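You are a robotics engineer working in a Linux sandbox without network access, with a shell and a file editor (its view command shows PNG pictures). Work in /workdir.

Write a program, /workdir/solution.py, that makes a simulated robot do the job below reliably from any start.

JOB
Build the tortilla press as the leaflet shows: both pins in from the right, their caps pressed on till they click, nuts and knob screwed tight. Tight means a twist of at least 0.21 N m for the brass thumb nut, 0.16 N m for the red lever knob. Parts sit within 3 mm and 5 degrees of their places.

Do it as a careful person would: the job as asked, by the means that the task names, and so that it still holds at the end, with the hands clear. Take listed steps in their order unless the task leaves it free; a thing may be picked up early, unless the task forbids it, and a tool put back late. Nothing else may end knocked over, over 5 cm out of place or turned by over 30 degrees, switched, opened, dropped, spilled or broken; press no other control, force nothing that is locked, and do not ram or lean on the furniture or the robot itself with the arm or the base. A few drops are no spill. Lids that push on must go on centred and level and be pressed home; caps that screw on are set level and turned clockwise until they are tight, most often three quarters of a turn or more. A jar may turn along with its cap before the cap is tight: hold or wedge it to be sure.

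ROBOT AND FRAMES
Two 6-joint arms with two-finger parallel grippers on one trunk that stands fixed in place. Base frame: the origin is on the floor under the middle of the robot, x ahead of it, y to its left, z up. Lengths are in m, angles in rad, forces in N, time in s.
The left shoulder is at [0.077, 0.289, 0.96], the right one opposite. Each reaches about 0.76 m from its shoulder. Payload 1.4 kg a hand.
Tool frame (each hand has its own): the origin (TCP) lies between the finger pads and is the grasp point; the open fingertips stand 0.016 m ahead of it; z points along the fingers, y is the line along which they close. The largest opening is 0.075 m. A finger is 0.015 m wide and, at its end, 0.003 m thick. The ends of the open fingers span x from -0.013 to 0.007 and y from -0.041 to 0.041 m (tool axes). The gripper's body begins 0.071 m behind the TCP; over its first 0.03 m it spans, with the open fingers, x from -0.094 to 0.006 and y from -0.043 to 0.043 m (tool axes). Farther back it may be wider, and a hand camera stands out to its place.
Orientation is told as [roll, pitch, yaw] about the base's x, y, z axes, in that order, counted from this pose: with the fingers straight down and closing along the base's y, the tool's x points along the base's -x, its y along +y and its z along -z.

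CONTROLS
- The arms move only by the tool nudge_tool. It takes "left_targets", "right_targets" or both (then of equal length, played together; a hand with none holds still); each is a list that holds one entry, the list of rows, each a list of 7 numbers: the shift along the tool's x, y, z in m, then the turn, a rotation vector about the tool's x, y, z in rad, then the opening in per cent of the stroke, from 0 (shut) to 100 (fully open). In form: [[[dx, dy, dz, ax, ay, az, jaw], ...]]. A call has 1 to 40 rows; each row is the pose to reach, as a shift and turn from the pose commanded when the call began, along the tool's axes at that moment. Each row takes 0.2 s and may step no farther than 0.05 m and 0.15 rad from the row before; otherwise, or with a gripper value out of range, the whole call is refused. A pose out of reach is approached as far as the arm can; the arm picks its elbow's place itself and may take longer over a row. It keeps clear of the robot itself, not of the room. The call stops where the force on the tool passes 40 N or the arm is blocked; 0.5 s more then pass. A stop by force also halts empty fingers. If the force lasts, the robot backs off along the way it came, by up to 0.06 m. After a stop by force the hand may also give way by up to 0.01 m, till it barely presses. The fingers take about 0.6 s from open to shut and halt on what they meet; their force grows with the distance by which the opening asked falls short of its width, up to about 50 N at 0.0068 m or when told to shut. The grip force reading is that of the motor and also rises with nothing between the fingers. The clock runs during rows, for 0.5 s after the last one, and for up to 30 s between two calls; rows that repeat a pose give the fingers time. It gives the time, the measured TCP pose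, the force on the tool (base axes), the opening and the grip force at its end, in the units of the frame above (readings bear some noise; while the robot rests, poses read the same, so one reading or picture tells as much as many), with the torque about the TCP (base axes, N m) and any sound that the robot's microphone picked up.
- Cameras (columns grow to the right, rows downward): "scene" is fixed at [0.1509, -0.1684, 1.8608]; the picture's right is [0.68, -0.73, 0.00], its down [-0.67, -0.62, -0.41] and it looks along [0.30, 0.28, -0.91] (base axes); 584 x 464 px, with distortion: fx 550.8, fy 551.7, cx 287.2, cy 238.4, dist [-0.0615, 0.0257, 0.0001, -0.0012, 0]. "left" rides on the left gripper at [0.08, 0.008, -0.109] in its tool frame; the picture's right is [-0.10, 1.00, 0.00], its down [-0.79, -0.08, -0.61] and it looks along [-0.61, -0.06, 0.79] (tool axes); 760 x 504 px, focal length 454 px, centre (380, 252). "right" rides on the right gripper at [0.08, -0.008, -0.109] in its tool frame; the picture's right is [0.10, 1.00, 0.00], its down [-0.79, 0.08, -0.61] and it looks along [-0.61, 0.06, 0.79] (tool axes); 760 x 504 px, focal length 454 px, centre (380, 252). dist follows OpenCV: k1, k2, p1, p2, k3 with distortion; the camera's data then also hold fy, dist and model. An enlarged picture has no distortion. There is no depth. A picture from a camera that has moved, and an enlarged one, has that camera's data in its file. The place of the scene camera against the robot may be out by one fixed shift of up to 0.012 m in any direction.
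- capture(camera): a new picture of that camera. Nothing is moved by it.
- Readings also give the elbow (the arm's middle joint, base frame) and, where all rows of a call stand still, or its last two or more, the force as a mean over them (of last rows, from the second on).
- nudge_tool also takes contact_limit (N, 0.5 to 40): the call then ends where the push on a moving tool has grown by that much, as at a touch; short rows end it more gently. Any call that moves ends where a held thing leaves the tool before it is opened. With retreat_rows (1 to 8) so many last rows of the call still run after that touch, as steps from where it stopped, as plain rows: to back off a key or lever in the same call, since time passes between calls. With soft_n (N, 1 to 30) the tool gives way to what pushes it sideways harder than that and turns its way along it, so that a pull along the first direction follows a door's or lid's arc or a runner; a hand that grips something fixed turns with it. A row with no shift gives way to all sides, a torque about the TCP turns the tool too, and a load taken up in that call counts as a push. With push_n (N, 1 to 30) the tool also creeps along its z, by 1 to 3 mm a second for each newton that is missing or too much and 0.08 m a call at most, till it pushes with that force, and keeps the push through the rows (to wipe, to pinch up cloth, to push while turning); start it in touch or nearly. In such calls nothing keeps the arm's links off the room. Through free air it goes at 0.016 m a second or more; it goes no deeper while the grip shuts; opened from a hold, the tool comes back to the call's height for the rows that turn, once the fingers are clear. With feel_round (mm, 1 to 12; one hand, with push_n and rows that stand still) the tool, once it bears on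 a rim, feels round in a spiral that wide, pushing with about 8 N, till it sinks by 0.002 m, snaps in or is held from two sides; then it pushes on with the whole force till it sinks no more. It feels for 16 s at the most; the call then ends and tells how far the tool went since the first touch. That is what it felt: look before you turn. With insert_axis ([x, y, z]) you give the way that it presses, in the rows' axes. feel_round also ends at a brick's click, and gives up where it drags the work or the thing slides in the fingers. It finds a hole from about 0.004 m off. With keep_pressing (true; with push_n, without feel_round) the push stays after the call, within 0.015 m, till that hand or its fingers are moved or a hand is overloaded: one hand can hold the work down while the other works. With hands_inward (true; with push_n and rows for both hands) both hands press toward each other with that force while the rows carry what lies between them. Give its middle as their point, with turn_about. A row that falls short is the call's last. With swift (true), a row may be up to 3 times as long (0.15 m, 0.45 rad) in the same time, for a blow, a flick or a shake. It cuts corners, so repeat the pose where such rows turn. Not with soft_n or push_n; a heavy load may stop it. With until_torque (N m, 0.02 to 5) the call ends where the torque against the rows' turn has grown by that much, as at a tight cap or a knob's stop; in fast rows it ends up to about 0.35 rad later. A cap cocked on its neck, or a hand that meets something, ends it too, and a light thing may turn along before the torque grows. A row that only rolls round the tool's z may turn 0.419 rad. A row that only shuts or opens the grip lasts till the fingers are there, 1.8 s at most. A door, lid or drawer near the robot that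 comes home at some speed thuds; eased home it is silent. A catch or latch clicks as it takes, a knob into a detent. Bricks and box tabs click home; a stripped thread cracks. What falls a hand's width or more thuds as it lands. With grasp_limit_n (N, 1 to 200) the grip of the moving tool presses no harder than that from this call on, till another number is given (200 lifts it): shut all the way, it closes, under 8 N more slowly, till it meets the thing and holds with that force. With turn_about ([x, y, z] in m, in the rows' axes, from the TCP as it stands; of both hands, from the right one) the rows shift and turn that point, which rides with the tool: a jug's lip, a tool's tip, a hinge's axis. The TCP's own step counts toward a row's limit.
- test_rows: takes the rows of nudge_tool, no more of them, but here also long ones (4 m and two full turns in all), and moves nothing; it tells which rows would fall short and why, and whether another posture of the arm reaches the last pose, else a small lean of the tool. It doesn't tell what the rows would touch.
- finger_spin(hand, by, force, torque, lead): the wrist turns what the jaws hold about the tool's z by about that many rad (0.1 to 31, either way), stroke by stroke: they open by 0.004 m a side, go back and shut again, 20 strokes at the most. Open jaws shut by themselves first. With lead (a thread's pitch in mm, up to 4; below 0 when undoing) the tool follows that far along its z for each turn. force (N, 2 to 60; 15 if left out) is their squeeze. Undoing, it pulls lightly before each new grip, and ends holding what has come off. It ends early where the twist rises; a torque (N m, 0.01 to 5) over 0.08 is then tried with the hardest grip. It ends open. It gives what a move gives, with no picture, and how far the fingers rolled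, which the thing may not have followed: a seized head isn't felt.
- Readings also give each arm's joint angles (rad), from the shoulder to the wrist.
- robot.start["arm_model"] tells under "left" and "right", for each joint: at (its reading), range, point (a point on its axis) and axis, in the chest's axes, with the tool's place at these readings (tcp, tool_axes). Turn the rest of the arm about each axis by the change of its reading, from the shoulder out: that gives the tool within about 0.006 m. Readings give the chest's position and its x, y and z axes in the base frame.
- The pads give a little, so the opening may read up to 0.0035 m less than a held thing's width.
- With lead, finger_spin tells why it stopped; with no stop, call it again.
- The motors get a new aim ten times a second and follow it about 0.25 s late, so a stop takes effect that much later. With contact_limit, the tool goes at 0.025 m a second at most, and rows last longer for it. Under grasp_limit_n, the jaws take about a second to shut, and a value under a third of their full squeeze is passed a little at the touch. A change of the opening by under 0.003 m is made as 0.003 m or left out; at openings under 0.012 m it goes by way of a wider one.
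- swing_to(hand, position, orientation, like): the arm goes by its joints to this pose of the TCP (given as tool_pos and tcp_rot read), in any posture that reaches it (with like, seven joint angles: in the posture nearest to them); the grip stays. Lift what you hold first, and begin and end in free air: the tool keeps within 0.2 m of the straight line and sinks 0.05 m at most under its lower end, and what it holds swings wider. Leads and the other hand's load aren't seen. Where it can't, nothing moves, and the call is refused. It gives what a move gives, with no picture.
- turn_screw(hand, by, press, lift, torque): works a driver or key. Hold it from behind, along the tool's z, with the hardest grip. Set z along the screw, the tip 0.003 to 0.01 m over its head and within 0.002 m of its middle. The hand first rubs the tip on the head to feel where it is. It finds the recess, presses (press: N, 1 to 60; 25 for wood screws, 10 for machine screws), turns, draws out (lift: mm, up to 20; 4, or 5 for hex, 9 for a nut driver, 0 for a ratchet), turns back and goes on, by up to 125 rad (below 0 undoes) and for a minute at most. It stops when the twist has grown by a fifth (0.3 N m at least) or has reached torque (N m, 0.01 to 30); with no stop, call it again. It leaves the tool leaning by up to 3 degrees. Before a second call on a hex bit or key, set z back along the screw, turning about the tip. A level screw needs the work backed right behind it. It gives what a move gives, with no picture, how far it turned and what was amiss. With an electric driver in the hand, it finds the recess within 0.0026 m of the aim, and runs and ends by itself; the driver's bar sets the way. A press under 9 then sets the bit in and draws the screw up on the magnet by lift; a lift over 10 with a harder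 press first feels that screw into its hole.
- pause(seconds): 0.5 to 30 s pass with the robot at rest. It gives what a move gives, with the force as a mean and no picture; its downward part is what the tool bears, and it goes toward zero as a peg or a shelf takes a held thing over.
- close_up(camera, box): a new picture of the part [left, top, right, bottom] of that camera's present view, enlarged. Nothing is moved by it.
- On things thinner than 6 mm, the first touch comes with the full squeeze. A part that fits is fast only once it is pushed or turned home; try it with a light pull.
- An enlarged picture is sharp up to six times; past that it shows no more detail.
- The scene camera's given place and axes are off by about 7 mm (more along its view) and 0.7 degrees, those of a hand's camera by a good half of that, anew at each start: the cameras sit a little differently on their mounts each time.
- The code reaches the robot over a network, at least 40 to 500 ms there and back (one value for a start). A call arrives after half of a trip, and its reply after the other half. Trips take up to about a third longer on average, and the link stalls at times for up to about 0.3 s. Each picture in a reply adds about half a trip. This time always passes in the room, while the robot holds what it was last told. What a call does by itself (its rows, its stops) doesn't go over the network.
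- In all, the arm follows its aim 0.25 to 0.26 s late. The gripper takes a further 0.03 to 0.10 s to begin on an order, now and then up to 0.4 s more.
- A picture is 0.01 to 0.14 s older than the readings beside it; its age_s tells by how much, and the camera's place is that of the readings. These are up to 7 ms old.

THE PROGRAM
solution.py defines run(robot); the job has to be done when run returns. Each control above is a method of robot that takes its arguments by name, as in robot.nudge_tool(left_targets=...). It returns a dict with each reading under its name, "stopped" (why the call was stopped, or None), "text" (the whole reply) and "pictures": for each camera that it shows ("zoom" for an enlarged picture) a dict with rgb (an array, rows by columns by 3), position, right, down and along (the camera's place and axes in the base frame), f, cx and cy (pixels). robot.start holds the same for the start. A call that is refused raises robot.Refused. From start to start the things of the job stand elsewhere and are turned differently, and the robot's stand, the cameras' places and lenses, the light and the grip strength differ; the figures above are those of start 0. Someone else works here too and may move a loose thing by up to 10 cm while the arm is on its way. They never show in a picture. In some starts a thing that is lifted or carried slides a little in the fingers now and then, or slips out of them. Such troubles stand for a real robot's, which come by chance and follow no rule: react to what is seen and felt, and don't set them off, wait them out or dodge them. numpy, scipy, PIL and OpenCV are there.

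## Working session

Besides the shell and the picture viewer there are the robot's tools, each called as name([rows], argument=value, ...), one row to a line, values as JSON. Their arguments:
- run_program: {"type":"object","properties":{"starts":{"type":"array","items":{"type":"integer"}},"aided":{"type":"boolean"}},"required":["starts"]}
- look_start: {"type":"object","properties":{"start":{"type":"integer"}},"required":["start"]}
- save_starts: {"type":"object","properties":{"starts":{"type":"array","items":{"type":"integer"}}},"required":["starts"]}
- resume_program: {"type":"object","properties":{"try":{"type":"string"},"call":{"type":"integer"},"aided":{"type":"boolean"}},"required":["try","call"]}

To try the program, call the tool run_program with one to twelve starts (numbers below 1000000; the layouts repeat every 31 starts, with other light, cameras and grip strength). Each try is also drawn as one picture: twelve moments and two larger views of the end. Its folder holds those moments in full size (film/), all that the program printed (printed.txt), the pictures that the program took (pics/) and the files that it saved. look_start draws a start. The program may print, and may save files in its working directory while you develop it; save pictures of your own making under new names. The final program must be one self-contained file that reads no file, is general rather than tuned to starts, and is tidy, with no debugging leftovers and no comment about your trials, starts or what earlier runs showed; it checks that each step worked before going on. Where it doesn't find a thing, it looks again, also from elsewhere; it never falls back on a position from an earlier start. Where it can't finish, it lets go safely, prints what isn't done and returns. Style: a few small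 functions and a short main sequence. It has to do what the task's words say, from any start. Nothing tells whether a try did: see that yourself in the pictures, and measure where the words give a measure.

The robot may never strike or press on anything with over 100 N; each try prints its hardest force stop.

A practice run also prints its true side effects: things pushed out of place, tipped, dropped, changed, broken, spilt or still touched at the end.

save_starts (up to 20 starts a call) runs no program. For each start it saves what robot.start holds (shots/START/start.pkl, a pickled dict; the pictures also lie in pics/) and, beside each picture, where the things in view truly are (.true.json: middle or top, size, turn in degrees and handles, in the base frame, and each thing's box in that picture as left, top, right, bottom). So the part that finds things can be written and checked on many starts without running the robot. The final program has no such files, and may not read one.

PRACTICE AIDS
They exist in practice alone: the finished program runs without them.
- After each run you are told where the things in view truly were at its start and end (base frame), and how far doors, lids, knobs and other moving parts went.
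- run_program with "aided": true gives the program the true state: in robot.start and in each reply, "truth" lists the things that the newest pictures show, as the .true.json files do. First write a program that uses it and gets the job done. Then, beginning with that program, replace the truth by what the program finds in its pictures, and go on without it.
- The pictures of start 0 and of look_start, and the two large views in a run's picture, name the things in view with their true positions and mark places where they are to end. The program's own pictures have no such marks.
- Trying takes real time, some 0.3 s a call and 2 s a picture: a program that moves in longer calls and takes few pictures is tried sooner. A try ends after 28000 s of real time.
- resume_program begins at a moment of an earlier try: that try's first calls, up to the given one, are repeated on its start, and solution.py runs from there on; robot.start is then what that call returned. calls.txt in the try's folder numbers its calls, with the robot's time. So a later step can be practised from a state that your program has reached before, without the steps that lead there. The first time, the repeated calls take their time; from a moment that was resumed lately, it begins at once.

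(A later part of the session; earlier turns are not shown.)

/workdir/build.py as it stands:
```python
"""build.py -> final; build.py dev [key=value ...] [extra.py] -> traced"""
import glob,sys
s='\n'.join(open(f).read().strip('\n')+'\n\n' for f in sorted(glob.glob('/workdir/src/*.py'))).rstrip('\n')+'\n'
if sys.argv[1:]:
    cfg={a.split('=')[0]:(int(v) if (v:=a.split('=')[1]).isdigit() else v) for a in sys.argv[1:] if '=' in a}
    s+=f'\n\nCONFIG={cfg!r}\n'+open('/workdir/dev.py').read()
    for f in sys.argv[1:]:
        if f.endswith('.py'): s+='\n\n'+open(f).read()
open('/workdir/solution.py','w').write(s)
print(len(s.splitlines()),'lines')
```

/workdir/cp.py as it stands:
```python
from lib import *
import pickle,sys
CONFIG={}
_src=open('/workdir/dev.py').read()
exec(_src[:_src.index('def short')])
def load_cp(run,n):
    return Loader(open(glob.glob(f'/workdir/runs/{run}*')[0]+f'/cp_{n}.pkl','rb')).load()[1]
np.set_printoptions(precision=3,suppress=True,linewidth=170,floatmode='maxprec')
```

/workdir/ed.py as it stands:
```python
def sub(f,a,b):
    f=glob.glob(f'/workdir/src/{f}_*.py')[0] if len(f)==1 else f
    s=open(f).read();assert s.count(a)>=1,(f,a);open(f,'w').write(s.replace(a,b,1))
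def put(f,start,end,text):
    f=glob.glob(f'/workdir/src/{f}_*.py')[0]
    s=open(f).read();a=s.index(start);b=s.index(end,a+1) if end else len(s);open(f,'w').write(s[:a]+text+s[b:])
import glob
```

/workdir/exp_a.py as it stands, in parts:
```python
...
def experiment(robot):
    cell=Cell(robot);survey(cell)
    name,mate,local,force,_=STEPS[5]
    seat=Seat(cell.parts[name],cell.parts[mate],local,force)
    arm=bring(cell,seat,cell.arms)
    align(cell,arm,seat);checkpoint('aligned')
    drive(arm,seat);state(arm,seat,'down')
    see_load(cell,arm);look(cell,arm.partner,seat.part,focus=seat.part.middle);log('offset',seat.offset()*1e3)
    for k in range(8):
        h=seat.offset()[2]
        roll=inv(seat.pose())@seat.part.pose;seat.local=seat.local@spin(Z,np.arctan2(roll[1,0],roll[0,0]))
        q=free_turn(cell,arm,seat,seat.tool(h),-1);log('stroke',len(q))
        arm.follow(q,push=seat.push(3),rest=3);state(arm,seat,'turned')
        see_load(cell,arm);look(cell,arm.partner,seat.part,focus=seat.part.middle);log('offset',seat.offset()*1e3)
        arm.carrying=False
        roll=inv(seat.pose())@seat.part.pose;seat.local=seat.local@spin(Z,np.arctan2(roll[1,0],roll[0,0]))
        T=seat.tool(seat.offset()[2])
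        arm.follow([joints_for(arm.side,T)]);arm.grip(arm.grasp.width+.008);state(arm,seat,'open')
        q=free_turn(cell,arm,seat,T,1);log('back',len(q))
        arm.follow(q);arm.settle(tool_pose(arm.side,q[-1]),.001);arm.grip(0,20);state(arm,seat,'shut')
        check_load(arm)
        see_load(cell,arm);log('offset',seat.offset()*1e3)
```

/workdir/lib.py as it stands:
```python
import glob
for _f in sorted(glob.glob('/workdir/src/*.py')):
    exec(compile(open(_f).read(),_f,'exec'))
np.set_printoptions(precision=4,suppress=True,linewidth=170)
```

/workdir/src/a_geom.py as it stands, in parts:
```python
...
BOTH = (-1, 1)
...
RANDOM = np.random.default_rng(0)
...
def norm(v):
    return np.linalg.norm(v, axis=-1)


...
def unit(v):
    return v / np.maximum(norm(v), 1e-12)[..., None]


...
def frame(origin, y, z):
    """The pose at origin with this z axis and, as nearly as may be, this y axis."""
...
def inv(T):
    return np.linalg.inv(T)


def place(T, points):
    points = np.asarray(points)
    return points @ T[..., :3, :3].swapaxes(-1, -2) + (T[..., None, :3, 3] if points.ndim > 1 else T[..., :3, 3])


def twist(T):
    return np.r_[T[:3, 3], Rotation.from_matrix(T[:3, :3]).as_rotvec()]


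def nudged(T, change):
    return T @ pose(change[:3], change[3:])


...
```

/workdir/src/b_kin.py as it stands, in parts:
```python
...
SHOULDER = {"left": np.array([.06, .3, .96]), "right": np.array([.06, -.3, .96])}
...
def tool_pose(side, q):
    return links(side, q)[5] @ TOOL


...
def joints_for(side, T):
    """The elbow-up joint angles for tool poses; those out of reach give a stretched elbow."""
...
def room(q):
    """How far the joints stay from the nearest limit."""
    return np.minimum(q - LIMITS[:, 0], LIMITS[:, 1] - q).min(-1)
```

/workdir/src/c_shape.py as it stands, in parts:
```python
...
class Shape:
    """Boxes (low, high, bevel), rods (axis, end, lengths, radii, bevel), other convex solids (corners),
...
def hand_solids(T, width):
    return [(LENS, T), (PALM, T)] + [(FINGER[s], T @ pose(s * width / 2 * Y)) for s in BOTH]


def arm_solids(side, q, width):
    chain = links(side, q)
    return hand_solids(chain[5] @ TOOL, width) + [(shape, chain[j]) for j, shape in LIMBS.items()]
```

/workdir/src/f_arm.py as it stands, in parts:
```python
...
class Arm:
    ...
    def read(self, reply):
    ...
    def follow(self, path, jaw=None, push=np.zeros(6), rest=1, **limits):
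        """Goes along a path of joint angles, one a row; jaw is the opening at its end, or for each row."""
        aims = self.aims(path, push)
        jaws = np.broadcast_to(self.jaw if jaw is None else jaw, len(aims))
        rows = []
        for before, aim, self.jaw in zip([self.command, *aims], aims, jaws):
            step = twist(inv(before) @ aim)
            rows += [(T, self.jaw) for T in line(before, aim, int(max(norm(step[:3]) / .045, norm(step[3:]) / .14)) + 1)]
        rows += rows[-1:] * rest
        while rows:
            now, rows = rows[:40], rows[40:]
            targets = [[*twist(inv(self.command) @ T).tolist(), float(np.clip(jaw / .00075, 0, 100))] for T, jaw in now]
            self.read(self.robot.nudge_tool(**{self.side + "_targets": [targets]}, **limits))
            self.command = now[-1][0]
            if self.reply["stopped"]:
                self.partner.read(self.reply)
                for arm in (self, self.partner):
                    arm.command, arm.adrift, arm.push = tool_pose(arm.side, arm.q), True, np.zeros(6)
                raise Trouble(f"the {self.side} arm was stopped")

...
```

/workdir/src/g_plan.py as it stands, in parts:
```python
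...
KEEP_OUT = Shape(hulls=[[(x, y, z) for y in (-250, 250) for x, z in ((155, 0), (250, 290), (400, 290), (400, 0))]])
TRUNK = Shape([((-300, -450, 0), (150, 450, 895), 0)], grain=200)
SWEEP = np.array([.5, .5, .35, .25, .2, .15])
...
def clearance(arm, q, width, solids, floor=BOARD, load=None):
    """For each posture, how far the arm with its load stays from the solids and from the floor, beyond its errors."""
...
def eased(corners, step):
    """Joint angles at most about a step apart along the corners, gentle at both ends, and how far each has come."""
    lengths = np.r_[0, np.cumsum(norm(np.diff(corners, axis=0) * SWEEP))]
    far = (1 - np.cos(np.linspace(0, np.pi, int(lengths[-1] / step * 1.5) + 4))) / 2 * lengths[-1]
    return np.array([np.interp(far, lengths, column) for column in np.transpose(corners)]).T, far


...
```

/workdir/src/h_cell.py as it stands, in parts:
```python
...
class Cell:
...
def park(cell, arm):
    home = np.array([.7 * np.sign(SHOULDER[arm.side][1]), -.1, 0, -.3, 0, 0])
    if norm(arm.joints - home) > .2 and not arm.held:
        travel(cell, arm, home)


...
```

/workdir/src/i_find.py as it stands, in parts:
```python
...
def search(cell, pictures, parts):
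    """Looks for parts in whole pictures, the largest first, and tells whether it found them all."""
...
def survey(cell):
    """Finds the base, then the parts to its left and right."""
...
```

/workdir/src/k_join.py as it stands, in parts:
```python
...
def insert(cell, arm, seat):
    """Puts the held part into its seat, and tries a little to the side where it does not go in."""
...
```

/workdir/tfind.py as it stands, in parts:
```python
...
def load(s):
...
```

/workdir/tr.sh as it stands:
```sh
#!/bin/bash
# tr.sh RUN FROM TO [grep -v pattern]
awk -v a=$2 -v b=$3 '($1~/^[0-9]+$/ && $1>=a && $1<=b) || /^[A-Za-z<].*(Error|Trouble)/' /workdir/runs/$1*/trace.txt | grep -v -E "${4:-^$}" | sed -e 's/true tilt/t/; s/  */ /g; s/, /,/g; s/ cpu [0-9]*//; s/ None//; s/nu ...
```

View /workdir/runs/017_start4/film.png

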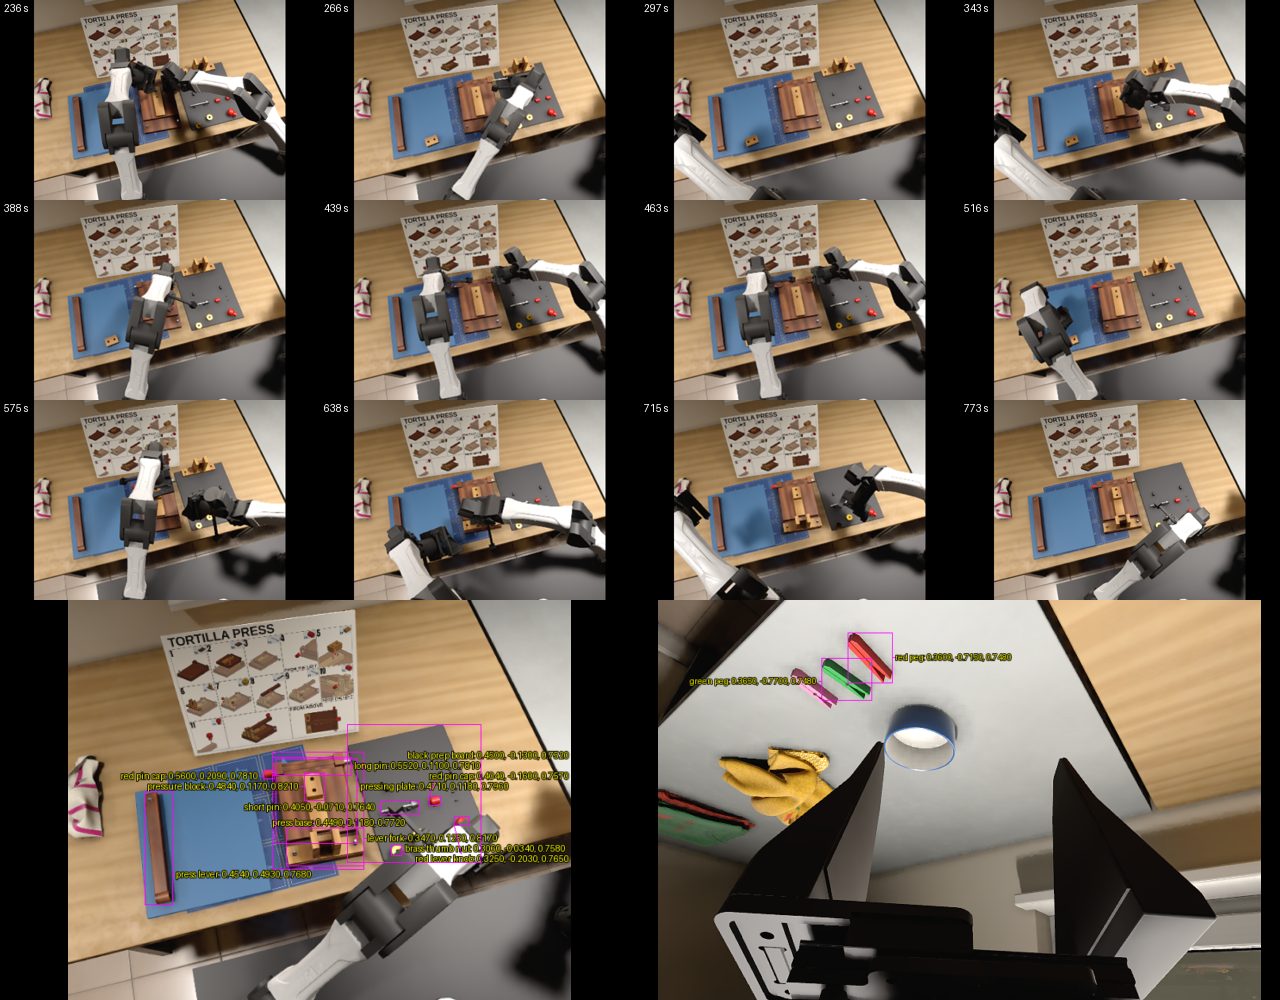

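```bash
cd /workdir; cat > exp_b.py <<'E'
def experiment(robot):
    raw=robot.robot;cell=Cell(robot);out=[]
    for arm in cell.arms[::-1]: park(cell,arm)
    for arm in cell.arms:
        s=np.sign(SHOULDER[arm.side][1]);n=0
        while n<(450 if s>0 else 150):
            p=RANDOM.uniform([.12,-.25,.77],[.42,.5,1.08])*[1,s,1]
            z=unit(RANDOM.normal(size=3)*.6-Z)
            T=frame(p,RANDOM.normal(size=3),z);q=joints_for(arm.side,T)
            if room(q)<.15: continue
            n+=1
            via=np.array([[q[0]*.0,0,-.2,-.4,0,q[5]],[q[0]*.5,*q[1:]],q]);path=eased([arm.joints,*via],.25)[0][1:]
            rows=[[*twist(inv(arm.command)@P).tolist(),50.] for P in tool_pose(arm.side,path)]
            try: t=raw.test_rows(**{arm.side+'_targets':[rows]})['text']
            except Exception as e: t='REFUSED '+str(e)
            out.append((arm.side,path,t))
    pickle.dump(out,open('probe.pkl','wb'))
E
python build.py dev exp_b.py
```

```text
1807 lines
```

run_program(starts=[4], aided=true)

```text
start 4: the program ran to its end; ended at 113 s after 604 calls; force stops 0; side effects: none; picture: runs/018_start4/film.png
truly, at the start (base frame, m): press base middle [0.449, 0.118, 0.772], turned -94.0 degrees; pressing plate middle [0.494, 0.352, 0.774], turned -91.0 degrees; pressure block middle [0.336, 0.36, 0.759], turned 8.0 degrees; lever fork middle [0.587, -0.125, 0.795], turned -90.0 degrees; press lever middle [0.454, 0.493, 0.768], turned -91.0 degrees; long pin middle [0.465, -0.131, 0.764], turned 0.0 degrees; short pin middle [0.405, -0.071, 0.764], turned 0.0 degrees; red pin cap middle [0.404, -0.16, 0.757], turned 180.0 degrees; red pin cap middle [0.404, -0.215, 0.757], turned 180.0 degrees; brass thumb nut middle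 [0.306, -0.034, 0.758], turned -144.0 degrees; brass thumb nut middle [0.331, -0.094, 0.758], turned -147.0 degrees; red lever knob middle [0.327, -0.205, 0.765], turned 45.0 degrees; blue prep board middle [0.451, 0.398, 0.744], turned -91.0 degrees; black prep board middle [0.45, -0.13, 0.752], turned -90.0 degrees
truly, at the end (base frame, m): press base middle [0.449, 0.118, 0.772], turned -94.0 degrees; pressing plate middle [0.494, 0.352, 0.774], turned -91.0 degrees; pressure block middle [0.336, 0.36, 0.759], turned 8.0 degrees; lever fork middle [0.587, -0.125, 0.795], turned -90.0 degrees; press lever middle [0.454, 0.493, 0.768], turned -91.0 degrees; long pin middle [0.465, -0.131, 0.764], turned 0.0 degrees; short pin middle [0.405, -0.071, 0.764], turned 0.0 degrees; red pin cap middle [0.404, -0.16, 0.757], turned 180.0 degrees; red pin cap middle [0.404, -0.215, 0.757], turned 180.0 degrees; brass thumb nut middle [0.306, -0.034, 0.758], turned -144.0 degrees; brass thumb nut middle [0.331, -0.094, 0.758], turned -147.0 degrees; red lever knob middle [0.327, -0.205, 0.765], turned 45.0 degrees; blue prep board middle [0.451, 0.398, 0.744], turned -91.0 degrees; red peg middle [0.36, -0.715, 0.748], turned -6.0 degrees; green peg middle [0.365, -0.77, 0.748], turned 5.0 degrees
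calls 4 time 10.6 cpu 4
```

```bash
cd /workdir; cat > t3.py <<'E'
from lib import *
import pickle,re,collections
P=pickle.load(open('runs/018_start4/probe.pkl','rb'))
print(collections.Counter(re.sub(r'[-\d.]+','#',re.sub(r'(, \d+)+','',t))[:230] for _,_,t in P).most_common(7))
print([t for _,_,t in P if 'body' in t][:2])
E
python t3.py
```

```text
[('every row is in reach', 439), ("left hand would fall short: row # (row #: the arm would meet the robot's body; short by # m and # rad; no clear posture reaches the last pose from here)", 60), ("right hand would fall short: row # (row #: the arm would meet the robot's body; short by # m and # rad; no clear posture reaches the last pose from here)", 24), ("left hand would fall short: row # (row #: the arm would meet the robot's body; short by # m and # rad; no clear posture reaches the last pose from here; it does with the tool turned by [#, #] rad about the base axes)", 20), ('left hand would fall short: row # (row #: joint # at its end (# is at the shoulder); short by # m and # rad; another posture of the arm reaches the last pose)', 14), ("left hand would fall short: row # (row #: the arm would meet the robot's body; short by # m and # rad; no clear posture reaches the last pose from here; it does with the tool turned by [#] rad about the base axes)", 7), ('right hand would fall short: row # (row #: joint # at its end (# is at the shoulder); short by # m and # rad; another posture of the arm reaches the last pose)', 7)]
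["left hand would fall short: row 7, 8 (row 7: the arm would meet the robot's body; short by 0.023 m and 0.07 rad; no clear posture reaches the last pose from here; it does with the tool turned by [-0.471, -0.244, -0.017] rad about the base axes)", "left hand would fall short: row 7, 8, 9 (row 7: the arm would meet the robot's body; short by 0.028 m and 0.157 rad; no clear posture reaches the last pose from here)"]
```

```bash
cd /workdir; cat > t3.py <<'E'
from lib import *
import pickle,re,collections
from scipy.optimize import minimize
P=pickle.load(open('runs/018_start4/probe.pkl','rb'))
D=[]
for side,path,t in P:
    m=re.search(r'short: row ([\d, ]+) \(row (\d+): ([^;]*)',t)
    if m and 'body' not in m[3]: continue
    first=int(m[2])-1 if m else len(path)
    D+=[(side,q,0) for q in path[max(first-2,0):first]]+([(side,path[first],1)] if m else [])
bad=np.array([d[2] for d in D],bool);print(len(D),bad.sum())
clouds=[]
for side,q,b in D:
    c=np.concatenate([place(T,s.skin) for s,T in arm_solids(side,q,.0375)]);clouds.append(c*[1,np.sign(SHOULDER[side][1]),1])
C=np.array(clouds);names=np.concatenate([[i]*len(s.skin) for i,(s,T) in enumerate(arm_solids('left',D[0][1],.0375))])
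def box(p,lo,hi):
    d=np.maximum(lo-p,p-hi);return norm(np.maximum(d,0))+np.minimum(d.max(-1),0)
g=box(C,np.array([-.3,-.45,0]),np.array([.15,.45,.895]))[:,names!=4].min(1)
print('old trunk: bad gaps',np.percentile(g[bad],[0,10,50,90,100]),'good gaps',np.percentile(g[~bad],[0,1,5,10,50]))
def gap(x): return np.minimum(box(C,np.array([-.3,-x[1],0]),x[:3]),box(C,np.array([-.3,-x[4],0]),x[3:6]))[:,names!=4].min(1)
def loss(x):
    g=gap(x);return np.logaddexp(0,np.where(bad,1,-1)*(g-x[6])/.005).sum()
best=None
for x0 in ([.15,.35,.92,.1,.06,1.5,.01],[.2,.1,.95,.12,.4,.95,.01]):
    r=minimize(loss,x0,method='Nelder-Mead',options=dict(maxfev=500,initial_simplex=np.r_[[x0],x0+np.diag([.04]*6+[.01])]))
    g=gap(r.x)-r.x[6];print(r.x,r.fun,'miss bad',np.sort(g[bad])[-8:],'false',np.sort(g[~bad])[:8])
for i in np.argsort(-np.where(bad,g,-1))[:6]: print(D[i][0],D[i][1],tool_pose(*D[i][:2])[:3,3],g[i])
E
time python t3.py
```

```text
1244 122
old trunk: bad gaps [-0.0582 -0.0405 -0.0086  0.0225  0.0869] good gaps [-0.0503 -0.0248 -0.0021  0.0144  0.0974]
[ 0.1988  0.4637  0.8912 -0.0341  0.1372  1.5655 -0.032 ] 248.5137213399924 miss bad [0.0478 0.0558 0.0601 0.0604 0.0613 0.0634 0.064  0.0864] false [-0.0258 -0.0158 -0.0145 -0.0145 -0.014  -0.014  -0.0133 -0.0119]
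[ 0.0591  0.3081  1.0263  0.1799  0.4353  0.8629 -0.0119] 209.8248247271518 miss bad [0.0271 0.028  0.0328 0.0355 0.0446 0.061  0.0612 0.0682] false [-0.0207 -0.017  -0.0145 -0.0127 -0.0124 -0.0121 -0.0112 -0.0099]
left [ 0.0726 -0.3759  0.8944 -0.5706  0.9854  0.8159] [0.1964 0.4311 0.9424] 0.06823702450068943
left [ 0.1855 -0.7724  0.8749 -0.3137 -0.0903 -0.814 ] [0.162  0.3363 0.9403] 0.061228057526585236
left [-0.1096 -0.7054  1.0768 -0.9989 -0.3509 -0.1802] [0.2539 0.2286 0.9141] 0.06099607239434841
left [ 0.6294 -0.4389  0.8041 -0.5228 -0.1349  0.099 ] [0.1988 0.3681 0.9254] 0.044560883058897424
right [-0.716  -0.2189  1.0403 -1.0485  0.4553 -0.011 ] [ 0.2447 -0.3632  0.8519] 0.03551359983081119
right [-0.7464 -0.9669  0.8901 -0.2214  0.1832 -0.672 ] [ 0.156  -0.3108  0.9562] 0.032820607006028055
real	3m27.288s
user	3m16.279s
sys	0m9.211s
```

```bash
cd /workdir; sed -i '/^g=box/,$d' t3.py; cat >> t3.py <<'E'
G=C[~bad][:,names<4].reshape(-1,3)
print('min x of the free hand points; rows z, columns y');ys=np.arange(-.3,.55,.1);print('     ',ys)
for z in np.arange(.76,1.2,.03):
    print('%.2f '%z,np.array([G[(abs(G[:,2]-z)<.015)&(abs(G[:,1]-y)<.05),0].min(initial=1) for y in ys]).round(3))
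T=frame([0.291,-0.04,0.814],[.615,-.789,.002],[.203,.155,-.967]);q=joints_for('left',T)
for s,P in arm_solids('left',q,.043)[:4]:
    p=place(P,s.skin);print(p[p[:,0].argmin()])
H=C[:,names<4]
for lo,hi in (([-.3,-.45,0],[.18,.45,.87]),([-.3,-.45,0],[.19,.45,.89]),([-.3,-.45,0],[.2,.45,.9])):
    g=np.minimum(box(H,np.array(lo),np.array(hi)).min(1),(norm(H[...,:2]-[.06,.3])-.09).min(1))
    print(hi,'bad',np.sort(g[bad])[-14:].round(3),'good<0',(g[~bad]<0).mean())
E
time python t3.py
```

```text
1244 122
min x of the free hand points; rows z, columns y
      [-0.3 -0.2 -0.1  0.   0.1  0.2  0.3  0.4  0.5]
0.76  [1.    0.201 0.2   0.171 0.172 0.182 0.189 0.207 0.216]
0.79  [1.    0.193 0.187 0.161 0.166 0.173 0.18  0.175 0.165]
0.82  [1.    0.203 0.178 0.161 0.154 0.159 0.156 0.148 0.154]
0.85  [1.    0.159 0.125 0.064 0.075 0.08  0.157 0.151 0.156]
0.88  [0.239 0.111 0.054 0.049 0.073 0.077 0.096 0.069 0.064]
0.91  [0.299 0.108 0.091 0.046 0.052 0.07  0.094 0.063 0.062]
0.94  [ 0.31   0.103  0.08   0.069  0.035  0.084  0.103 -0.01   0.036]
0.97  [ 1.     0.09   0.058  0.065  0.04   0.081  0.076 -0.022 -0.   ]
1.00  [ 1.     0.078  0.043  0.03   0.046  0.051  0.068 -0.009  0.001]
1.03  [1.    0.083 0.04  0.037 0.03  0.061 0.061 0.012 0.007]
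1.06  [1.    0.028 0.032 0.02  0.011 0.055 0.051 0.029 0.015]
1.09  [ 1.     0.021  0.027 -0.02  -0.019  0.026  0.067  0.047  0.011]
1.12  [ 1.     0.104  0.044 -0.016 -0.006  0.025  0.048  0.02   0.046]
1.15  [1.    0.093 0.056 0.007 0.014 0.018 0.042 0.014 0.043]
1.18  [1.    0.127 0.062 0.049 0.023 0.003 0.053 0.018 0.055]
[ 0.2329 -0.0696  0.9781]
[ 0.1701 -0.0732  0.8764]
[ 0.1809 -0.0775  0.8542]
[ 0.2184 -0.1278  0.8592]
[0.18, 0.45, 0.87] bad [-0.011 -0.011 -0.011 -0.009 -0.009 -0.008 -0.007 -0.004 -0.002 -0.002 -0.002 -0.001  0.003  0.063] good<0 0.14260249554367202
[0.19, 0.45, 0.89] bad [-0.023 -0.022 -0.021 -0.02  -0.02  -0.019 -0.018 -0.017 -0.016 -0.016 -0.016 -0.012 -0.01   0.063] good<0 0.19875222816399288
[0.2, 0.45, 0.9] bad [-0.028 -0.028 -0.028 -0.028 -0.027 -0.026 -0.026 -0.026 -0.026 -0.024 -0.022 -0.02  -0.02   0.063] good<0 0.24509803921568626
real	0m2.535s
user	0m2.680s
sys	0m0.222s
```

```bash
cd /workdir; cat > t2.py <<'E'
from cp import *
c={n:(name,k,r) for n,name,k,r in pickle.load(open(glob.glob('runs/017*')[0]+'/calls.pkl','rb'))}
cell=load_cp('016',392);cmd=cell.arms[0].command
for n in sorted(c):
    name,k,r=c[n]
    if 'left_targets' in k:
        Ts=[nudged(cmd,np.array(x[:6])) for x in k['left_targets'][0]];cmd=Ts[-1]
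        for i,T in enumerate(Ts if n==399 else Ts[-1:]):
            if n!=399 or i>29:
                p=np.concatenate([place(P,s.skin) for s,P in hand_solids(T,.043)]);print(n,i+1,T[:3,3],joints_for('left',T),p[p[:,0].argmin()])
        print('   read',r['left_tool_pos'])
E
python t2.py
```

```text
393 1 [0.288 0.486 1.069] [ 0.69  -0.089 -0.008 -0.33  -0.001  0.025] [0.166 0.414 1.144]
   read [0.3513, 0.4832, 1.0578]
399 31 [ 0.429 -0.011  0.97 ] [-0.939  0.592 -0.302 -0.597  0.477 -1.296] [ 0.277 -0.052  1.109]
399 32 [ 0.408 -0.028  0.944] [-0.987  0.621 -0.268 -0.61   0.442 -1.304] [ 0.261 -0.071  1.089]
399 33 [ 0.386 -0.038  0.916] [-1.028  0.651 -0.228 -0.623  0.401 -1.292] [ 0.247 -0.079  1.069]
399 34 [ 0.365 -0.045  0.891] [-1.064  0.677 -0.192 -0.634  0.365 -1.287] [ 0.233 -0.085  1.051]
399 35 [ 0.345 -0.05   0.87 ] [-1.096  0.701 -0.16  -0.645  0.332 -1.283] [ 0.22  -0.087  0.918]
399 36 [ 0.328 -0.052  0.852] [-1.124  0.721 -0.133 -0.653  0.304 -1.279] [ 0.204 -0.087  0.905]
399 37 [ 0.314 -0.052  0.838] [-1.147  0.738 -0.11  -0.66   0.281 -1.276] [ 0.191 -0.086  0.894]
399 38 [ 0.303 -0.052  0.827] [-1.165  0.751 -0.093 -0.666  0.263 -1.274] [ 0.18  -0.085  0.886]
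399 39 [ 0.295 -0.052  0.819] [-1.177  0.761 -0.08  -0.67   0.25  -1.272] [ 0.173 -0.084  0.88 ]
399 40 [ 0.29  -0.051  0.814] [-1.185  0.766 -0.072 -0.672  0.242 -1.271] [ 0.168 -0.083  0.877]
   read [0.2818, -0.0594, 0.8403]
400 1 [ 0.288 -0.051  0.813] [-1.188  0.768 -0.07  -0.673  0.239 -1.271] [ 0.167 -0.083  0.876]
   read [0.2804, -0.0582, 0.8383]
402 1 [ 0.293 -0.044  0.787] [-1.169  0.81  -0.032 -0.744  0.234 -1.287] [ 0.172 -0.077  0.851]
   read [0.2866, -0.0573, 0.8135]
403 1 [ 0.298 -0.034  0.776] [-1.14   0.87  -0.092 -0.684  0.219 -1.227] [ 0.182 -0.079  0.842]
   read [0.2936, -0.0471, 0.8012]
404 1 [ 0.299 -0.033  0.776] [-1.136  0.87  -0.093 -0.685  0.215 -1.227] [ 0.184 -0.079  0.842]
   read [0.2951, -0.047, 0.801]
405 1 [ 0.299 -0.033  0.775] [-1.135  0.87  -0.093 -0.685  0.212 -1.227] [ 0.184 -0.079  0.842]
   read [0.2952, -0.047, 0.8001]
```

```bash
cd /workdir; cat > t2.py <<'E'
from cp import *
c={n:(name,k,r) for n,name,k,r in pickle.load(open(glob.glob('runs/016*')[0]+'/calls.pkl','rb'))}
cell=load_cp('016',124);cmd=cell.arms[0].command
for n in sorted(c):
    name,k,r=c[n]
    if 'left_targets' in k:
        Ts=[nudged(cmd,np.array(x[:6])) for x in k['left_targets'][0]];cmd=Ts[-1]
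        if n>313: print(n,len(Ts),cmd[:3,3],r['left_tool_pos'],joints_for('left',cmd),r['left_joint angles'],r['time'])
        if n==336:
            for i,T in enumerate(Ts): print('   ',i+1,T[:3,3],joints_for('left',T))
            print(r['text'])
E
python t2.py
```

```text
314 5 [0.484 0.129 0.876] [0.4837, 0.1298, 0.8737] [-0.378  0.711 -0.316 -0.514 -0.261 -1.245] [0.377, 0.712, 0.0, 1.262, 1.049, 1.312, -1.241] 574.9
315 30 [0.287 0.486 1.069] [0.2882, 0.4854, 1.0692] [ 0.691 -0.089 -0.008 -0.329 -0.001  0.025] [-0.688, -0.089, 0.0, 1.566, 1.239, 1.567, 0.023] 581.6
331 22 [0.309 0.271 0.87 ] [0.3062, 0.2709, 0.8678] [ 0.337  0.492  0.411 -0.413 -0.913 -0.949] [-0.337, 0.485, 0.0, 1.997, 1.143, 0.665, -0.937] 622.3
336 22 [0.203 0.259 0.939] [0.2316, 0.2664, 0.9356] [ 0.527 -0.445  0.919 -0.434 -0.792 -0.382] [-0.469, -0.175, 0.0, 2.354, 1.133, 0.74, -0.546] 631.3
    1 [0.307 0.271 0.869] [ 0.338  0.478  0.429 -0.432 -0.909 -0.933]
    2 [0.304 0.272 0.871] [ 0.341  0.461  0.438 -0.432 -0.9   -0.923]
    3 [0.302 0.273 0.876] [ 0.35   0.434  0.453 -0.432 -0.896 -0.906]
    4 [0.298 0.274 0.882] [ 0.358  0.395  0.473 -0.432 -0.892 -0.883]
    5 [0.293 0.274 0.889] [ 0.367  0.348  0.498 -0.432 -0.886 -0.855]
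    6 [0.287 0.275 0.896] [ 0.378  0.293  0.528 -0.432 -0.88  -0.822]
    7 [0.28  0.275 0.904] [ 0.391  0.23   0.561 -0.432 -0.872 -0.785]
    8 [0.273 0.274 0.912] [ 0.404  0.163  0.596 -0.432 -0.864 -0.745]
    9 [0.264 0.274 0.919] [ 0.419  0.092  0.634 -0.432 -0.856 -0.703]
    10 [0.256 0.273 0.925] [ 0.433  0.02   0.672 -0.432 -0.847 -0.659]
    11 [0.247 0.271 0.93 ] [ 0.448 -0.053  0.711 -0.433 -0.839 -0.616]
    12 [0.238 0.27  0.934] [ 0.462 -0.124  0.749 -0.433 -0.83  -0.574]
    13 [0.23  0.268 0.937] [ 0.476 -0.191  0.784 -0.433 -0.822 -0.534]
    14 [0.223 0.266 0.939] [ 0.488 -0.253  0.817 -0.433 -0.815 -0.497]
    15 [0.217 0.264 0.94 ] [ 0.5   -0.309  0.847 -0.433 -0.808 -0.464]
    16 [0.212 0.263 0.94 ] [ 0.509 -0.356  0.872 -0.434 -0.803 -0.435]
    17 [0.208 0.261 0.94 ] [ 0.517 -0.394  0.892 -0.434 -0.798 -0.413]
    18 [0.205 0.26  0.939] [ 0.523 -0.422  0.907 -0.434 -0.795 -0.396]
    19 [0.203 0.26  0.939] [ 0.526 -0.439  0.916 -0.434 -0.793 -0.386]
    20 [0.203 0.259 0.939] [ 0.527 -0.445  0.919 -0.434 -0.792 -0.382]
    21 [0.203 0.259 0.939] [ 0.527 -0.445  0.919 -0.434 -0.792 -0.382]
    22 [0.203 0.259 0.939] [ 0.527 -0.445  0.919 -0.434 -0.792 -0.382]
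time: 631.3
left_tool_pos: [0.2316, 0.2664, 0.9356]
left_tcp_rot: [-0.819, -0.235, 0.101]
left_contact_force: [0.6, 0.1, 0.4]
left_wrist_torque: [-0.01, -0.01, -0.02]
left_grip_width: 0.0704
left_gripper_force: 0.0
left_joint angles: [-0.469, -0.175, 0.0, 2.354, 1.133, 0.74, -0.546]
left_elbow: [0.037, 0.2879, 1.2199]
left hand out of reach, approached as far as the arm can: row 14 (row 14: the arm would meet the robot's body; short by 0.01 m and 0.052 rad)
right_tool_pos: [0.3467, 0.1249, 0.8942]
right_tcp_rot: [0.021, -0.524, -0.119]
right_contact_force: [1.0, 1.0, -1.2]
right_wrist_torque: [0.02, 0.01, 0.0]
right_grip_width: 0.0598
right_gripper_force: 56.3
right_joint angles: [1.056, 0.862, 0.0, 0.948, 1.091, 2.04, 1.112]
right_elbow: [0.169, -0.1078, 1.132]
left joints allow a turn about the tool's z of: [1.571, 0.0]
chest position: [0.0002, 0.0, 0.9601]
chest axes: [[1.0, 0.0, 0.0], [0.0, 1.0, 0.0], [0.0, 0.0, 1.0]]
352 18 [0.299 0.339 0.89 ] [0.3386, 0.3281, 0.8853] [ 0.522  0.244  0.483 -0.332 -0.776 -1.707] [-0.422, 0.438, 0.0, 1.834, 1.342, 0.778, -1.806] 651.1
359 22 [0.243 0.252 0.906] [0.2713, 0.2544, 0.9045] [ 0.453 -0.096  0.905 -0.69  -0.903 -0.289] [-0.384, 0.138, 0.0, 2.278, 0.976, 0.644, -0.454] 663.8
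386 18 [0.287 0.486 1.07 ] [0.352, 0.4835, 1.0573] [ 0.689 -0.089 -0.01  -0.327 -0.     0.026] [-0.592, 0.108, 0.0, 1.41, 1.215, 1.499, -0.026] 698.8
```

```bash
cd /workdir; sed -i '/^clouds=/,$d' t3.py; cat >> t3.py <<'E'
class A: pass
for x,z,r,top in ((160,855,75,1100),(165,860,80,1100),(170,865,85,1100),(170,865,85,1150)):
    S=Shape([((-300,-450,0),(x,450,z),0)],[(2,(60,300*s,850),top-850,r,0) for s in BOTH],grain=200)
    g=[]
    for side,q,b in D:
        a=A();a.side=side;g.append(clearance(a,q,.0375,[(S,np.eye(4))])[0,0])
    g=np.array(g);a.side='left'
    print(x,z,r,top,'bad',np.sort(g[bad])[-10:].round(3),'good<0',(g[~bad]<0).mean().round(2),clearance(a,np.array([[ 0.488,-0.253,0.817,-0.433,-0.815,-0.497],[.7,-.1,0,-.3,0,0]]),.07,[(S,np.eye(4))])[:,0])
for i in np.argsort(-np.where(bad,g,-1))[:3]: print(D[i][0],D[i][1],tool_pose(*D[i][:2])[:3,3],g[i])
E
time python t3.py
```

```text
1244 122
160 855 75 1100 bad [0.004 0.004 0.005 0.007 0.009 0.009 0.011 0.012 0.013 0.034] good<0 0.14 [-0.0448  0.045 ]
165 860 80 1100 bad [-0.001 -0.001  0.     0.002  0.004  0.004  0.006  0.007  0.008  0.034] good<0 0.16 [-0.0497  0.045 ]
170 865 85 1100 bad [-0.006 -0.006 -0.005 -0.003 -0.001 -0.001  0.001  0.003  0.003  0.034] good<0 0.18 [-0.0546  0.045 ]
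170 865 85 1150 bad [-0.01  -0.008 -0.008 -0.007 -0.007 -0.005 -0.005 -0.003 -0.001  0.003] good<0 0.34 [-0.0546  0.0129]
left [-0.996   0.4961  0.3404 -0.9191 -0.5887 -1.2231] [ 0.2065 -0.0327  0.8148] 0.002621408579168795
left [-1.2703  1.0311 -0.8631 -0.2262  0.0525  0.5279] [ 0.1876 -0.1569  0.8708] -0.0006123098153253946
left [-1.347   0.4843  0.3915 -1.5007  0.3719 -0.6311] [ 0.2414 -0.1156  0.8451] -0.0028351630380538733
real	0m4.279s
user	0m4.542s
sys	0m0.079s
```

```bash
cd /workdir; cat > /tmp/e.py <<'E'
import sys;sys.path.insert(0,'/workdir')
from ed import *
sub('g','TRUNK = Shape([((-300, -450, 0), (150, 450, 895), 0)], grain=200)','TRUNK = Shape([((-300, -450, 0), (170, 450, 865), 0)], [(2, (60, 300 * s, 850), 250, 85, 0) for s in BOTH], grain=200)')
sub('f','''            if self.reply["stopped"]:
                self.partner.read(self.reply)
                for arm in (self, self.partner):
''','''            if self.reply["stopped"] or "out of reach" in self.reply["text"]:
                for arm in (self, self.partner) if self.reply["stopped"] else (self,):
                    arm.read(self.reply)
''')
sub('exp_a.py',"survey(cell)\n","survey(cell);a=cell.arms[0];a.command=tool_pose('left',a.q);a.adrift=True\n")
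E
python /tmp/e.py; python build.py dev cp=016_start4/cp_392.pkl exp_a.py
```

```text
1815 lines
```

resume_program(try="016_start4", call=392, aided=true)

```text
start 4: the program ran to its end; ended at 945 s after 119 calls; force stops 0; side effects: press nut0 is still touched; picture: runs/019_start4/film.png
truly, at the start (base frame, m): press base middle [0.449, 0.118, 0.772], turned -94.0 degrees; pressing plate middle [0.494, 0.352, 0.774], turned -91.0 degrees; pressure block middle [0.336, 0.36, 0.759], turned 8.0 degrees; lever fork middle [0.587, -0.125, 0.795], turned -90.0 degrees; press lever middle [0.454, 0.493, 0.768], turned -91.0 degrees; long pin middle [0.465, -0.131, 0.764], turned 0.0 degrees; short pin middle [0.405, -0.071, 0.764], turned 0.0 degrees; red pin cap middle [0.404, -0.16, 0.757], turned 180.0 degrees; red pin cap middle [0.404, -0.215, 0.757], turned 180.0 degrees; brass thumb nut middle [0.306, -0.034, 0.758], turned -144.0 degrees; brass thumb nut middle [0.331, -0.094, 0.758], turned -147.0 degrees; red lever knob middle [0.327, -0.205, 0.765], turned 45.0 degrees; blue prep board middle [0.451, 0.398, 0.744], turned -91.0 degrees; black prep board middle [0.45, -0.13, 0.752], turned -90.0 degrees
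truly, at the end (base frame, m): press base middle [0.449, 0.118, 0.772], turned -94.0 degrees; pressing plate middle [0.471, 0.118, 0.796], turned -94.0 degrees; pressure block middle [0.484, 0.117, 0.821], turned -95.0 degrees; lever fork middle [0.347, 0.125, 0.817], turned -94.0 degrees; press lever middle [0.454, 0.493, 0.768], turned -91.0 degrees; long pin middle [0.552, 0.11, 0.781], turned 176.0 degrees; short pin middle [0.405, -0.071, 0.764], turned 0.0 degrees; red pin cap middle [0.404, -0.16, 0.757], turned 180.0 degrees; red pin cap middle [0.56, 0.209, 0.781], turned 176.0 degrees; brass thumb nut middle [0.353, 0.193, 0.797], turned 19.0 degrees; brass thumb nut middle [0.331, -0.094, 0.758], turned -147.0 degrees; red lever knob middle [0.325, -0.203, 0.765], turned 104.0 degrees; blue prep board middle [0.451, 0.398, 0.744], turned -91.0 degrees; black prep board middle [0.45, -0.13, 0.752], turned -90.0 degrees; press leaflet middle [0.749, 0.159, 0.873], turned -95.0 degrees
calls 511 time 944.6 cpu 20
```

```bash
cd /workdir; W=150 ./tr.sh 019 400 610 'see . (base|plate|block|long|fork)|NOT . (base|plate|block|long)|park|settled|watch' | tail -120
```

```text
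 442 831.8 see l first cap n61 sh0.80 m0.71 [ 0.2 0.2 -0.2] [-0.0 -0.0 0.0] err[-7.8 7.2 -0.8] t 90 yaw 176.0
 442 831.8 see l first nut n60 sh0.71 m0.64 [ 0.6 0.2 -2.0] [ 0.1 -0.3 -0.0] err[-9.6 3.4 6.9] t 0 yaw -141.0
 443 831.8 see r first nut n33 sh0.46 m0.41 [ 0.0 -0.1 -0.4] [-0.1 0.1 -0.0] err[-9.6 3.4 6.7] t 0 yaw -141.0
 443 831.8 offset [-1.6 0.8 13.2]
 444 833.8 . l 2 w25.1 g16.6 F[-0.3,-1.1,-1.0] T[-0.03,0.0,-0.02] 
 445 835.3 . l 4 {'grasp_limit_n': 200} w35.2 g0.0 F[-0.92,-0.26,0.16] T[0.02,0.02,0.01] 
 445 835.3 open hand in seat [-0.2 0.5 41.8] yaw 104.9 torque 0.01
 445 835.3 back 8
 446 837.8 . l 9 w35.2 g0.0 F[0.7,0.6,-1.2] T[0.02,0.02,-0.04] 
 447 838.9 . l 2 w35.2 g0.2 F[0.8,-0.6,-0.2] T[0.01,0.01,0.02] 
 448 839.9 . l 2 w35.2 g0.0 F[0.3,0.9,-0.1] T[-0.02,0.0,0.01] 
 449 841.0 . l 2 w35.2 g0.1 F[1.0,0.3,-1.1] T[0.04,-0.01,0.02] 
 450 842.5 . l 4 {'grasp_limit_n': 20} w25.3 g15.3 F[0.58,0.73,0.92] T[0.0,0.1,-0.04] 
 450 842.5 shut hand in seat [ 0.8 1.3 42.1] yaw 145.3 torque -0.04
 451 842.5 see l first nut n60 sh0.76 m0.55 [-0.2 -0.1 -3.1] [ 0.1 -0.2 -0.0] err[-8.7 4.3 3.6] t 0 yaw -146.0
 451 842.5 offset [-0.4 -0.3 10.1]
 451 842.5 stroke 18
 452 847.9 . l 21 w25.3 g16.7 F[-3.24,0.33,-0.09] T[0.02,0.0,0.03] 
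 452 847.9 turned hand in seat [-0.0 -2.2 42.0] yaw 7.8 torque 0.03
 453 847.9 see l first nut n60 sh0.76 m0.63 [ 0.3 -0.0 -1.4] [-0.0 -0.0 -0.0] err[-9.1 5.1 2.6] t 0 yaw 117.0
 454 847.9 see r first nut n65 sh0.75 m0.53 [ 0.7 -0.7 -3.7] [-0.2 -0.2 0.0] err[-8.4 4.5 -0.7] t 0 yaw 117.0
 454 847.9 offset [-0.2 -0.2 5.9]
 455 849.8 . l 2 w25.3 g16.4 F[-2.0,-0.4,-0.8] T[0.01,0.02,0.04] 
 456 851.3 . l 4 {'grasp_limit_n': 200} w35.4 g0.1 F[-0.52,0.22,0.11] T[-0.01,-0.01,0.0] 
 456 851.3 open hand in seat [ 2.4 -0.2 41.4] yaw 105.0 torque -0.00
 456 851.3 back 18
 457 855.8 . l 19 w35.4 g0.1 F[1.0,0.5,0.0] T[0.02,0.05,-0.01] 
 458 856.9 . l 2 w35.4 g0.0 F[-0.8,0.2,0.3] T[-0.03,-0.01,-0.01] 
 459 858.0 . l 2 w35.4 g0.2 F[-1.6,-0.1,1.3] T[0.0,0.01,0.02] 
 460 859.4 . l 4 {'grasp_limit_n': 20} w25.3 g15.9 F[0.09,-0.56,0.17] T[-0.03,-0.16,0.01] 
 460 859.4 shut hand in seat [-0.7 3.2 40.7] yaw -157.2 torque 0.01
 461 859.4 see l first nut n60 sh0.76 m0.58 [-0.2 -0.0 1.0] [ 0.1 -0.2 -0.0] err[-8.7 5.3 -0.1] t 0 yaw 125.0
 461 859.4 offset [-0.2 0.4 6.4]
 461 859.4 stroke 18
 462 864.8 . l 21 w25.3 g16.6 F[-2.43,-0.24,1.67] T[0.02,-0.05,0.03] 
 462 864.8 turned hand in seat [ 1.1 -2.4 40.5] yaw 8.1 torque 0.03
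 463 864.8 see l first nut n60 sh0.78 m0.67 [-0.1 0.0 0.1] [ 0.0 0.0 -0.0] err[-8.4 5.0 -0.2] t 0 yaw 28.0
 464 864.8 see r first nut n68 sh0.74 m0.49 [ 0.3 -0.5 -2.0] [-0.2 -0.6 -0.0] err[-8.1 4.6 -2.0] t 0 yaw 28.0
 464 864.8 offset [-0.3 -0.5 4.6]
 465 866.8 . l 2 w25.3 g16.3 F[-1.2,0.3,-1.3] T[-0.06,-0.01,-0.02] 
 466 868.3 . l 4 {'grasp_limit_n': 200} w35.4 g0.1 F[-0.19,0.11,-0.28] T[0.0,0.04,0.0] 
 466 868.3 open hand in seat [ 2.4 1.7 39.8] yaw 105.5 torque -0.00
 466 868.3 back 18
 467 872.8 . l 19 w35.4 g0.0 F[0.8,0.6,-0.9] T[0.0,0.04,-0.01] 
 468 873.9 . l 2 w35.4 g0.0 F[-0.1,0.7,0.4] T[0.0,-0.01,0.0] 
 469 874.9 . l 2 w35.4 g0.0 F[0.7,1.5,0.5] T[0.01,-0.01,-0.01] 
 470 876.0 . l 2 w35.4 g0.1 F[1.3,0.6,-0.8] T[0.01,-0.03,-0.03] 
 471 877.1 . l 2 w35.4 g0.1 F[0.1,0.2,0.1] T[0.01,0.0,-0.01] 
 472 878.6 . l 4 {'grasp_limit_n': 20} w26.2 g16.7 F[-0.39,-0.07,-0.06] T[-0.03,-0.01,-0.02] 
 472 878.6 shut hand in seat [-0.6 1.6 39.5] yaw -157.6 torque -0.02
 473 878.6 see l first nut n63 sh0.77 m0.64 [0.7 0.3 2.2] [ 0.1 -0.1 -0.0] err[-8.5 5.2 -0.9] t 0 yaw 28.0
 473 878.6 offset [-0.1 0.4 5.6]
 473 878.6 stroke 18
 474 883.9 . l 21 w25.5 g16.2 F[-2.3,0.91,0.44] T[-0.03,-0.01,0.06] 
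 474 883.9 turned hand in seat [-0.5 -1.4 39.5] yaw 7.8 torque 0.06
 475 883.9 see l first nut n61 sh0.78 m0.67 [ 0.0 -0.0 0.4] [-0.1 0.1 0.0] err[-8.4 4.8 0.3] t 0 yaw -62.0
 476 883.9 see r first nut n68 sh0.73 m0.49 [ 0.1 -0.4 -1.9] [-0.2 -0.3 0.0] err[-8.1 4.5 -1.5] t 0 yaw -62.0
 476 883.9 offset [-0.3 -0.3 4.1]
 477 885.9 . l 2 w25.5 g15.9 F[0.7,0.4,-0.4] T[-0.08,-0.04,0.05] 
 478 887.3 . l 4 {'grasp_limit_n': 200} w35.4 g0.1 F[-1.24,0.23,0.23] T[-0.01,-0.02,0.0] 
 478 887.3 open hand in seat [ 1.7 -0.5 39.5] yaw 105.0 torque -0.00
 478 887.3 back 18
 479 891.9 . l 19 w35.4 g0.0 F[-0.2,0.2,-0.1] T[0.0,0.02,-0.05] 
 480 893.0 . l 2 w35.4 g0.1 F[1.1,0.3,0.2] T[0.02,0.03,0.02] 
 481 894.0 . l 2 w35.4 g0.0 F[1.0,-0.6,0.9] T[-0.02,-0.02,0.01] 
 482 895.5 . l 4 {'grasp_limit_n': 20} w26.5 g16.8 F[0.38,-0.42,0.19] T[-0.08,0.03,-0.02] 
 482 895.5 shut hand in seat [ 0.0 2.4 39.1] yaw -157.3 torque -0.02
 483 895.5 see l first nut n63 sh0.76 m0.58 [0.5 0.3 1.9] [0.1 0.1 0.0] err[-8.4 5.2 0.4] t 0 yaw -63.0
 483 895.5 offset [0.0 0.2 6.0]
 483 895.5 stroke 18
 484 900.9 . l 21 w25.3 g16.2 F[-2.03,0.56,0.7] T[-0.04,-0.01,0.05] 
 484 900.9 turned hand in seat [-0.2 -1.8 38.7] yaw 8.1 torque 0.05
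 485 900.9 see l first nut n61 sh0.74 m0.70 [-1.0 -0.2 0.3] [-0.1 0.4 0.0] err[-7.7 5.0 -0.1] t 0 yaw -152.0
 486 900.9 see r first nut n68 sh0.66 m0.48 [-0.3 -0.5 -1.8] [-0.0 -0.2 0.0] err[-7.7 4.6 -1.7] t 0 yaw -152.0
 486 900.9 offset [-0.2 -0.6 3.9]
 487 902.9 . l 2 w25.3 g16.4 F[-0.7,0.3,-0.2] T[-0.04,-0.01,0.04] 
 488 904.4 . l 4 {'grasp_limit_n': 200} w35.4 g0.0 F[0.32,0.1,0.17] T[0.02,-0.02,-0.01] 
 488 904.4 open hand in seat [ 3.1 -1.0 38.6] yaw 105.0 torque -0.01
 488 904.4 back 18
 489 908.9 . l 19 w35.4 g0.0 F[1.0,0.3,0.2] T[-0.03,-0.03,-0.01] 
 490 910.0 . l 2 w35.4 g0.1 F[1.9,1.2,-0.9] T[0.0,0.01,-0.03] 
 491 911.4 . l 4 {'grasp_limit_n': 20} w26.2 g16.9 F[0.52,0.43,0.05] T[-0.01,-0.01,-0.02] 
 491 911.4 shut hand in seat [-0.8 1.5 38.8] yaw -158.0 torque -0.02
 492 911.4 see l first nut n63 sh0.76 m0.60 [-0.2 0.1 1.4] [ 0.1 -0.2 -0.0] err[-8.3 5.1 0.1] t 0 yaw -151.0
 492 911.4 offset [0.0 0.3 5.6]
 492 911.4 stroke 19
 493 916.9 . l 22 w25.3 g15.6 F[-1.63,0.05,0.73] T[0.03,0.09,0.02] 
 493 916.9 turned hand in seat [-0.3 -1.7 38.8] yaw 2.4 torque 0.02
 494 916.9 see l first nut n61 sh0.78 m0.70 [-0.3 -0.1 0.1] [-0.0 0.2 -0.0] err[-8.1 4.9 -0.2] t 0 yaw 113.0
 495 916.9 see r first nut n60 sh0.72 m0.52 [ 0.1 -0.6 -2.2] [-0.2 -0.2 0.0] err[-7.9 4.4 -2.2] t 0 yaw 113.0
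 495 916.9 offset [-0.4 -0.5 3.4]
 496 918.9 . l 2 w25.3 g16.4 F[2.2,1.1,-0.6] T[-0.16,0.0,0.03] 
 497 920.4 . l 4 {'grasp_limit_n': 200} w35.2 g0.0 F[0.38,0.73,0.07] T[-0.05,0.01,0.02] 
 497 920.4 open hand in seat [ 0.7 -0.8 37.8] yaw 104.7 torque 0.02
 497 920.4 back 19
 498 925.1 . l 20 w35.4 g0.1 F[1.0,0.5,0.0] T[0.0,0.07,-0.02] 
 499 926.1 . l 2 w35.4 g0.0 F[1.4,0.7,0.0] T[0.0,0.03,-0.01] 
 500 927.6 . l 4 {'grasp_limit_n': 20} w26.9 g16.6 F[0.13,0.43,0.32] T[-0.01,0.01,-0.06] 
 500 927.6 shut hand in seat [-1.2 1.6 38.2] yaw -151.7 torque -0.06
 501 927.6 see l first nut n63 sh0.76 m0.67 [-0.6 0.0 1.6] [ 0.1 0.1 -0.0] err[-8.2 5.4 -1.0] t 0 yaw 113.0
 501 927.6 offset [-0.0 0.7 4.5]
 501 927.6 stroke 18
 502 933.0 . l 21 w26.7 g16.1 F[-2.85,0.63,0.05] T[-0.09,-0.01,0.02] 
 502 933.0 turned hand in seat [-0.4 -2.0 37.7] yaw 7.8 torque 0.02
 503 933.0 see l first nut n63 sh0.78 m0.76 [-0.2 -0.0 0.6] [-0.1 0.2 0.0] err[-8.0 4.9 -0.4] t 0 yaw 19.0
 504 933.0 NOT r fork n328 sh0.42 m0.34 [-0.1 -0.1 0.1] [-0.0 0.0 0.0] err[-6.5 4.6 0.1] t 0 yaw -94.0
 504 933.0 see r first nut n67 sh0.72 m0.55 [ 0.0 -0.5 -2.2] [-0.1 -0.1 0.0] err[-7.8 4.6 -2.3] t 0 yaw 19.0
 504 933.0 offset [-0.1 -0.5 2.3]
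 505 934.9 . l 2 w26.7 g16.6 F[-0.2,0.8,1.0] T[-0.03,-0.01,-0.01] 
 506 936.4 . l 4 {'grasp_limit_n': 200} w35.7 g0.0 F[0.42,0.33,0.31] T[0.0,-0.01,0.0] 
 506 936.4 open hand in seat [ 2.2 0.5 36.3] yaw 105.0 torque 0.00
 506 936.4 back 18
 507 940.9 . l 19 w35.7 g0.1 F[1.5,0.0,-0.3] T[0.0,0.03,-0.02] 
 508 942.0 . l 2 w35.7 g0.1 F[-0.7,0.7,0.6] T[-0.02,0.01,-0.01] 
 509 943.0 . l 2 w35.7 g0.1 F[-0.9,0.3,0.8] T[0.01,0.03,-0.01] 
 510 944.6 . l 4 {'grasp_limit_n': 20} w27.1 g16.9 F[-1.17,-0.03,1.16] T[0.05,-0.12,0.02] 
 510 944.6 shut hand in seat [-0.2 1.9 37.1] yaw -157.7 torque 0.02
 511 944.6 see l first nut n63 sh0.75 m0.59 [1.2 0.5 2.3] [ 0.2 -0.4 0.0] err[-8.3 5.4 -0.1] t 0 yaw 19.0
 511 944.6 offset [-0.1 0.7 4.4]
 511 944.6 == checkpoint end
```

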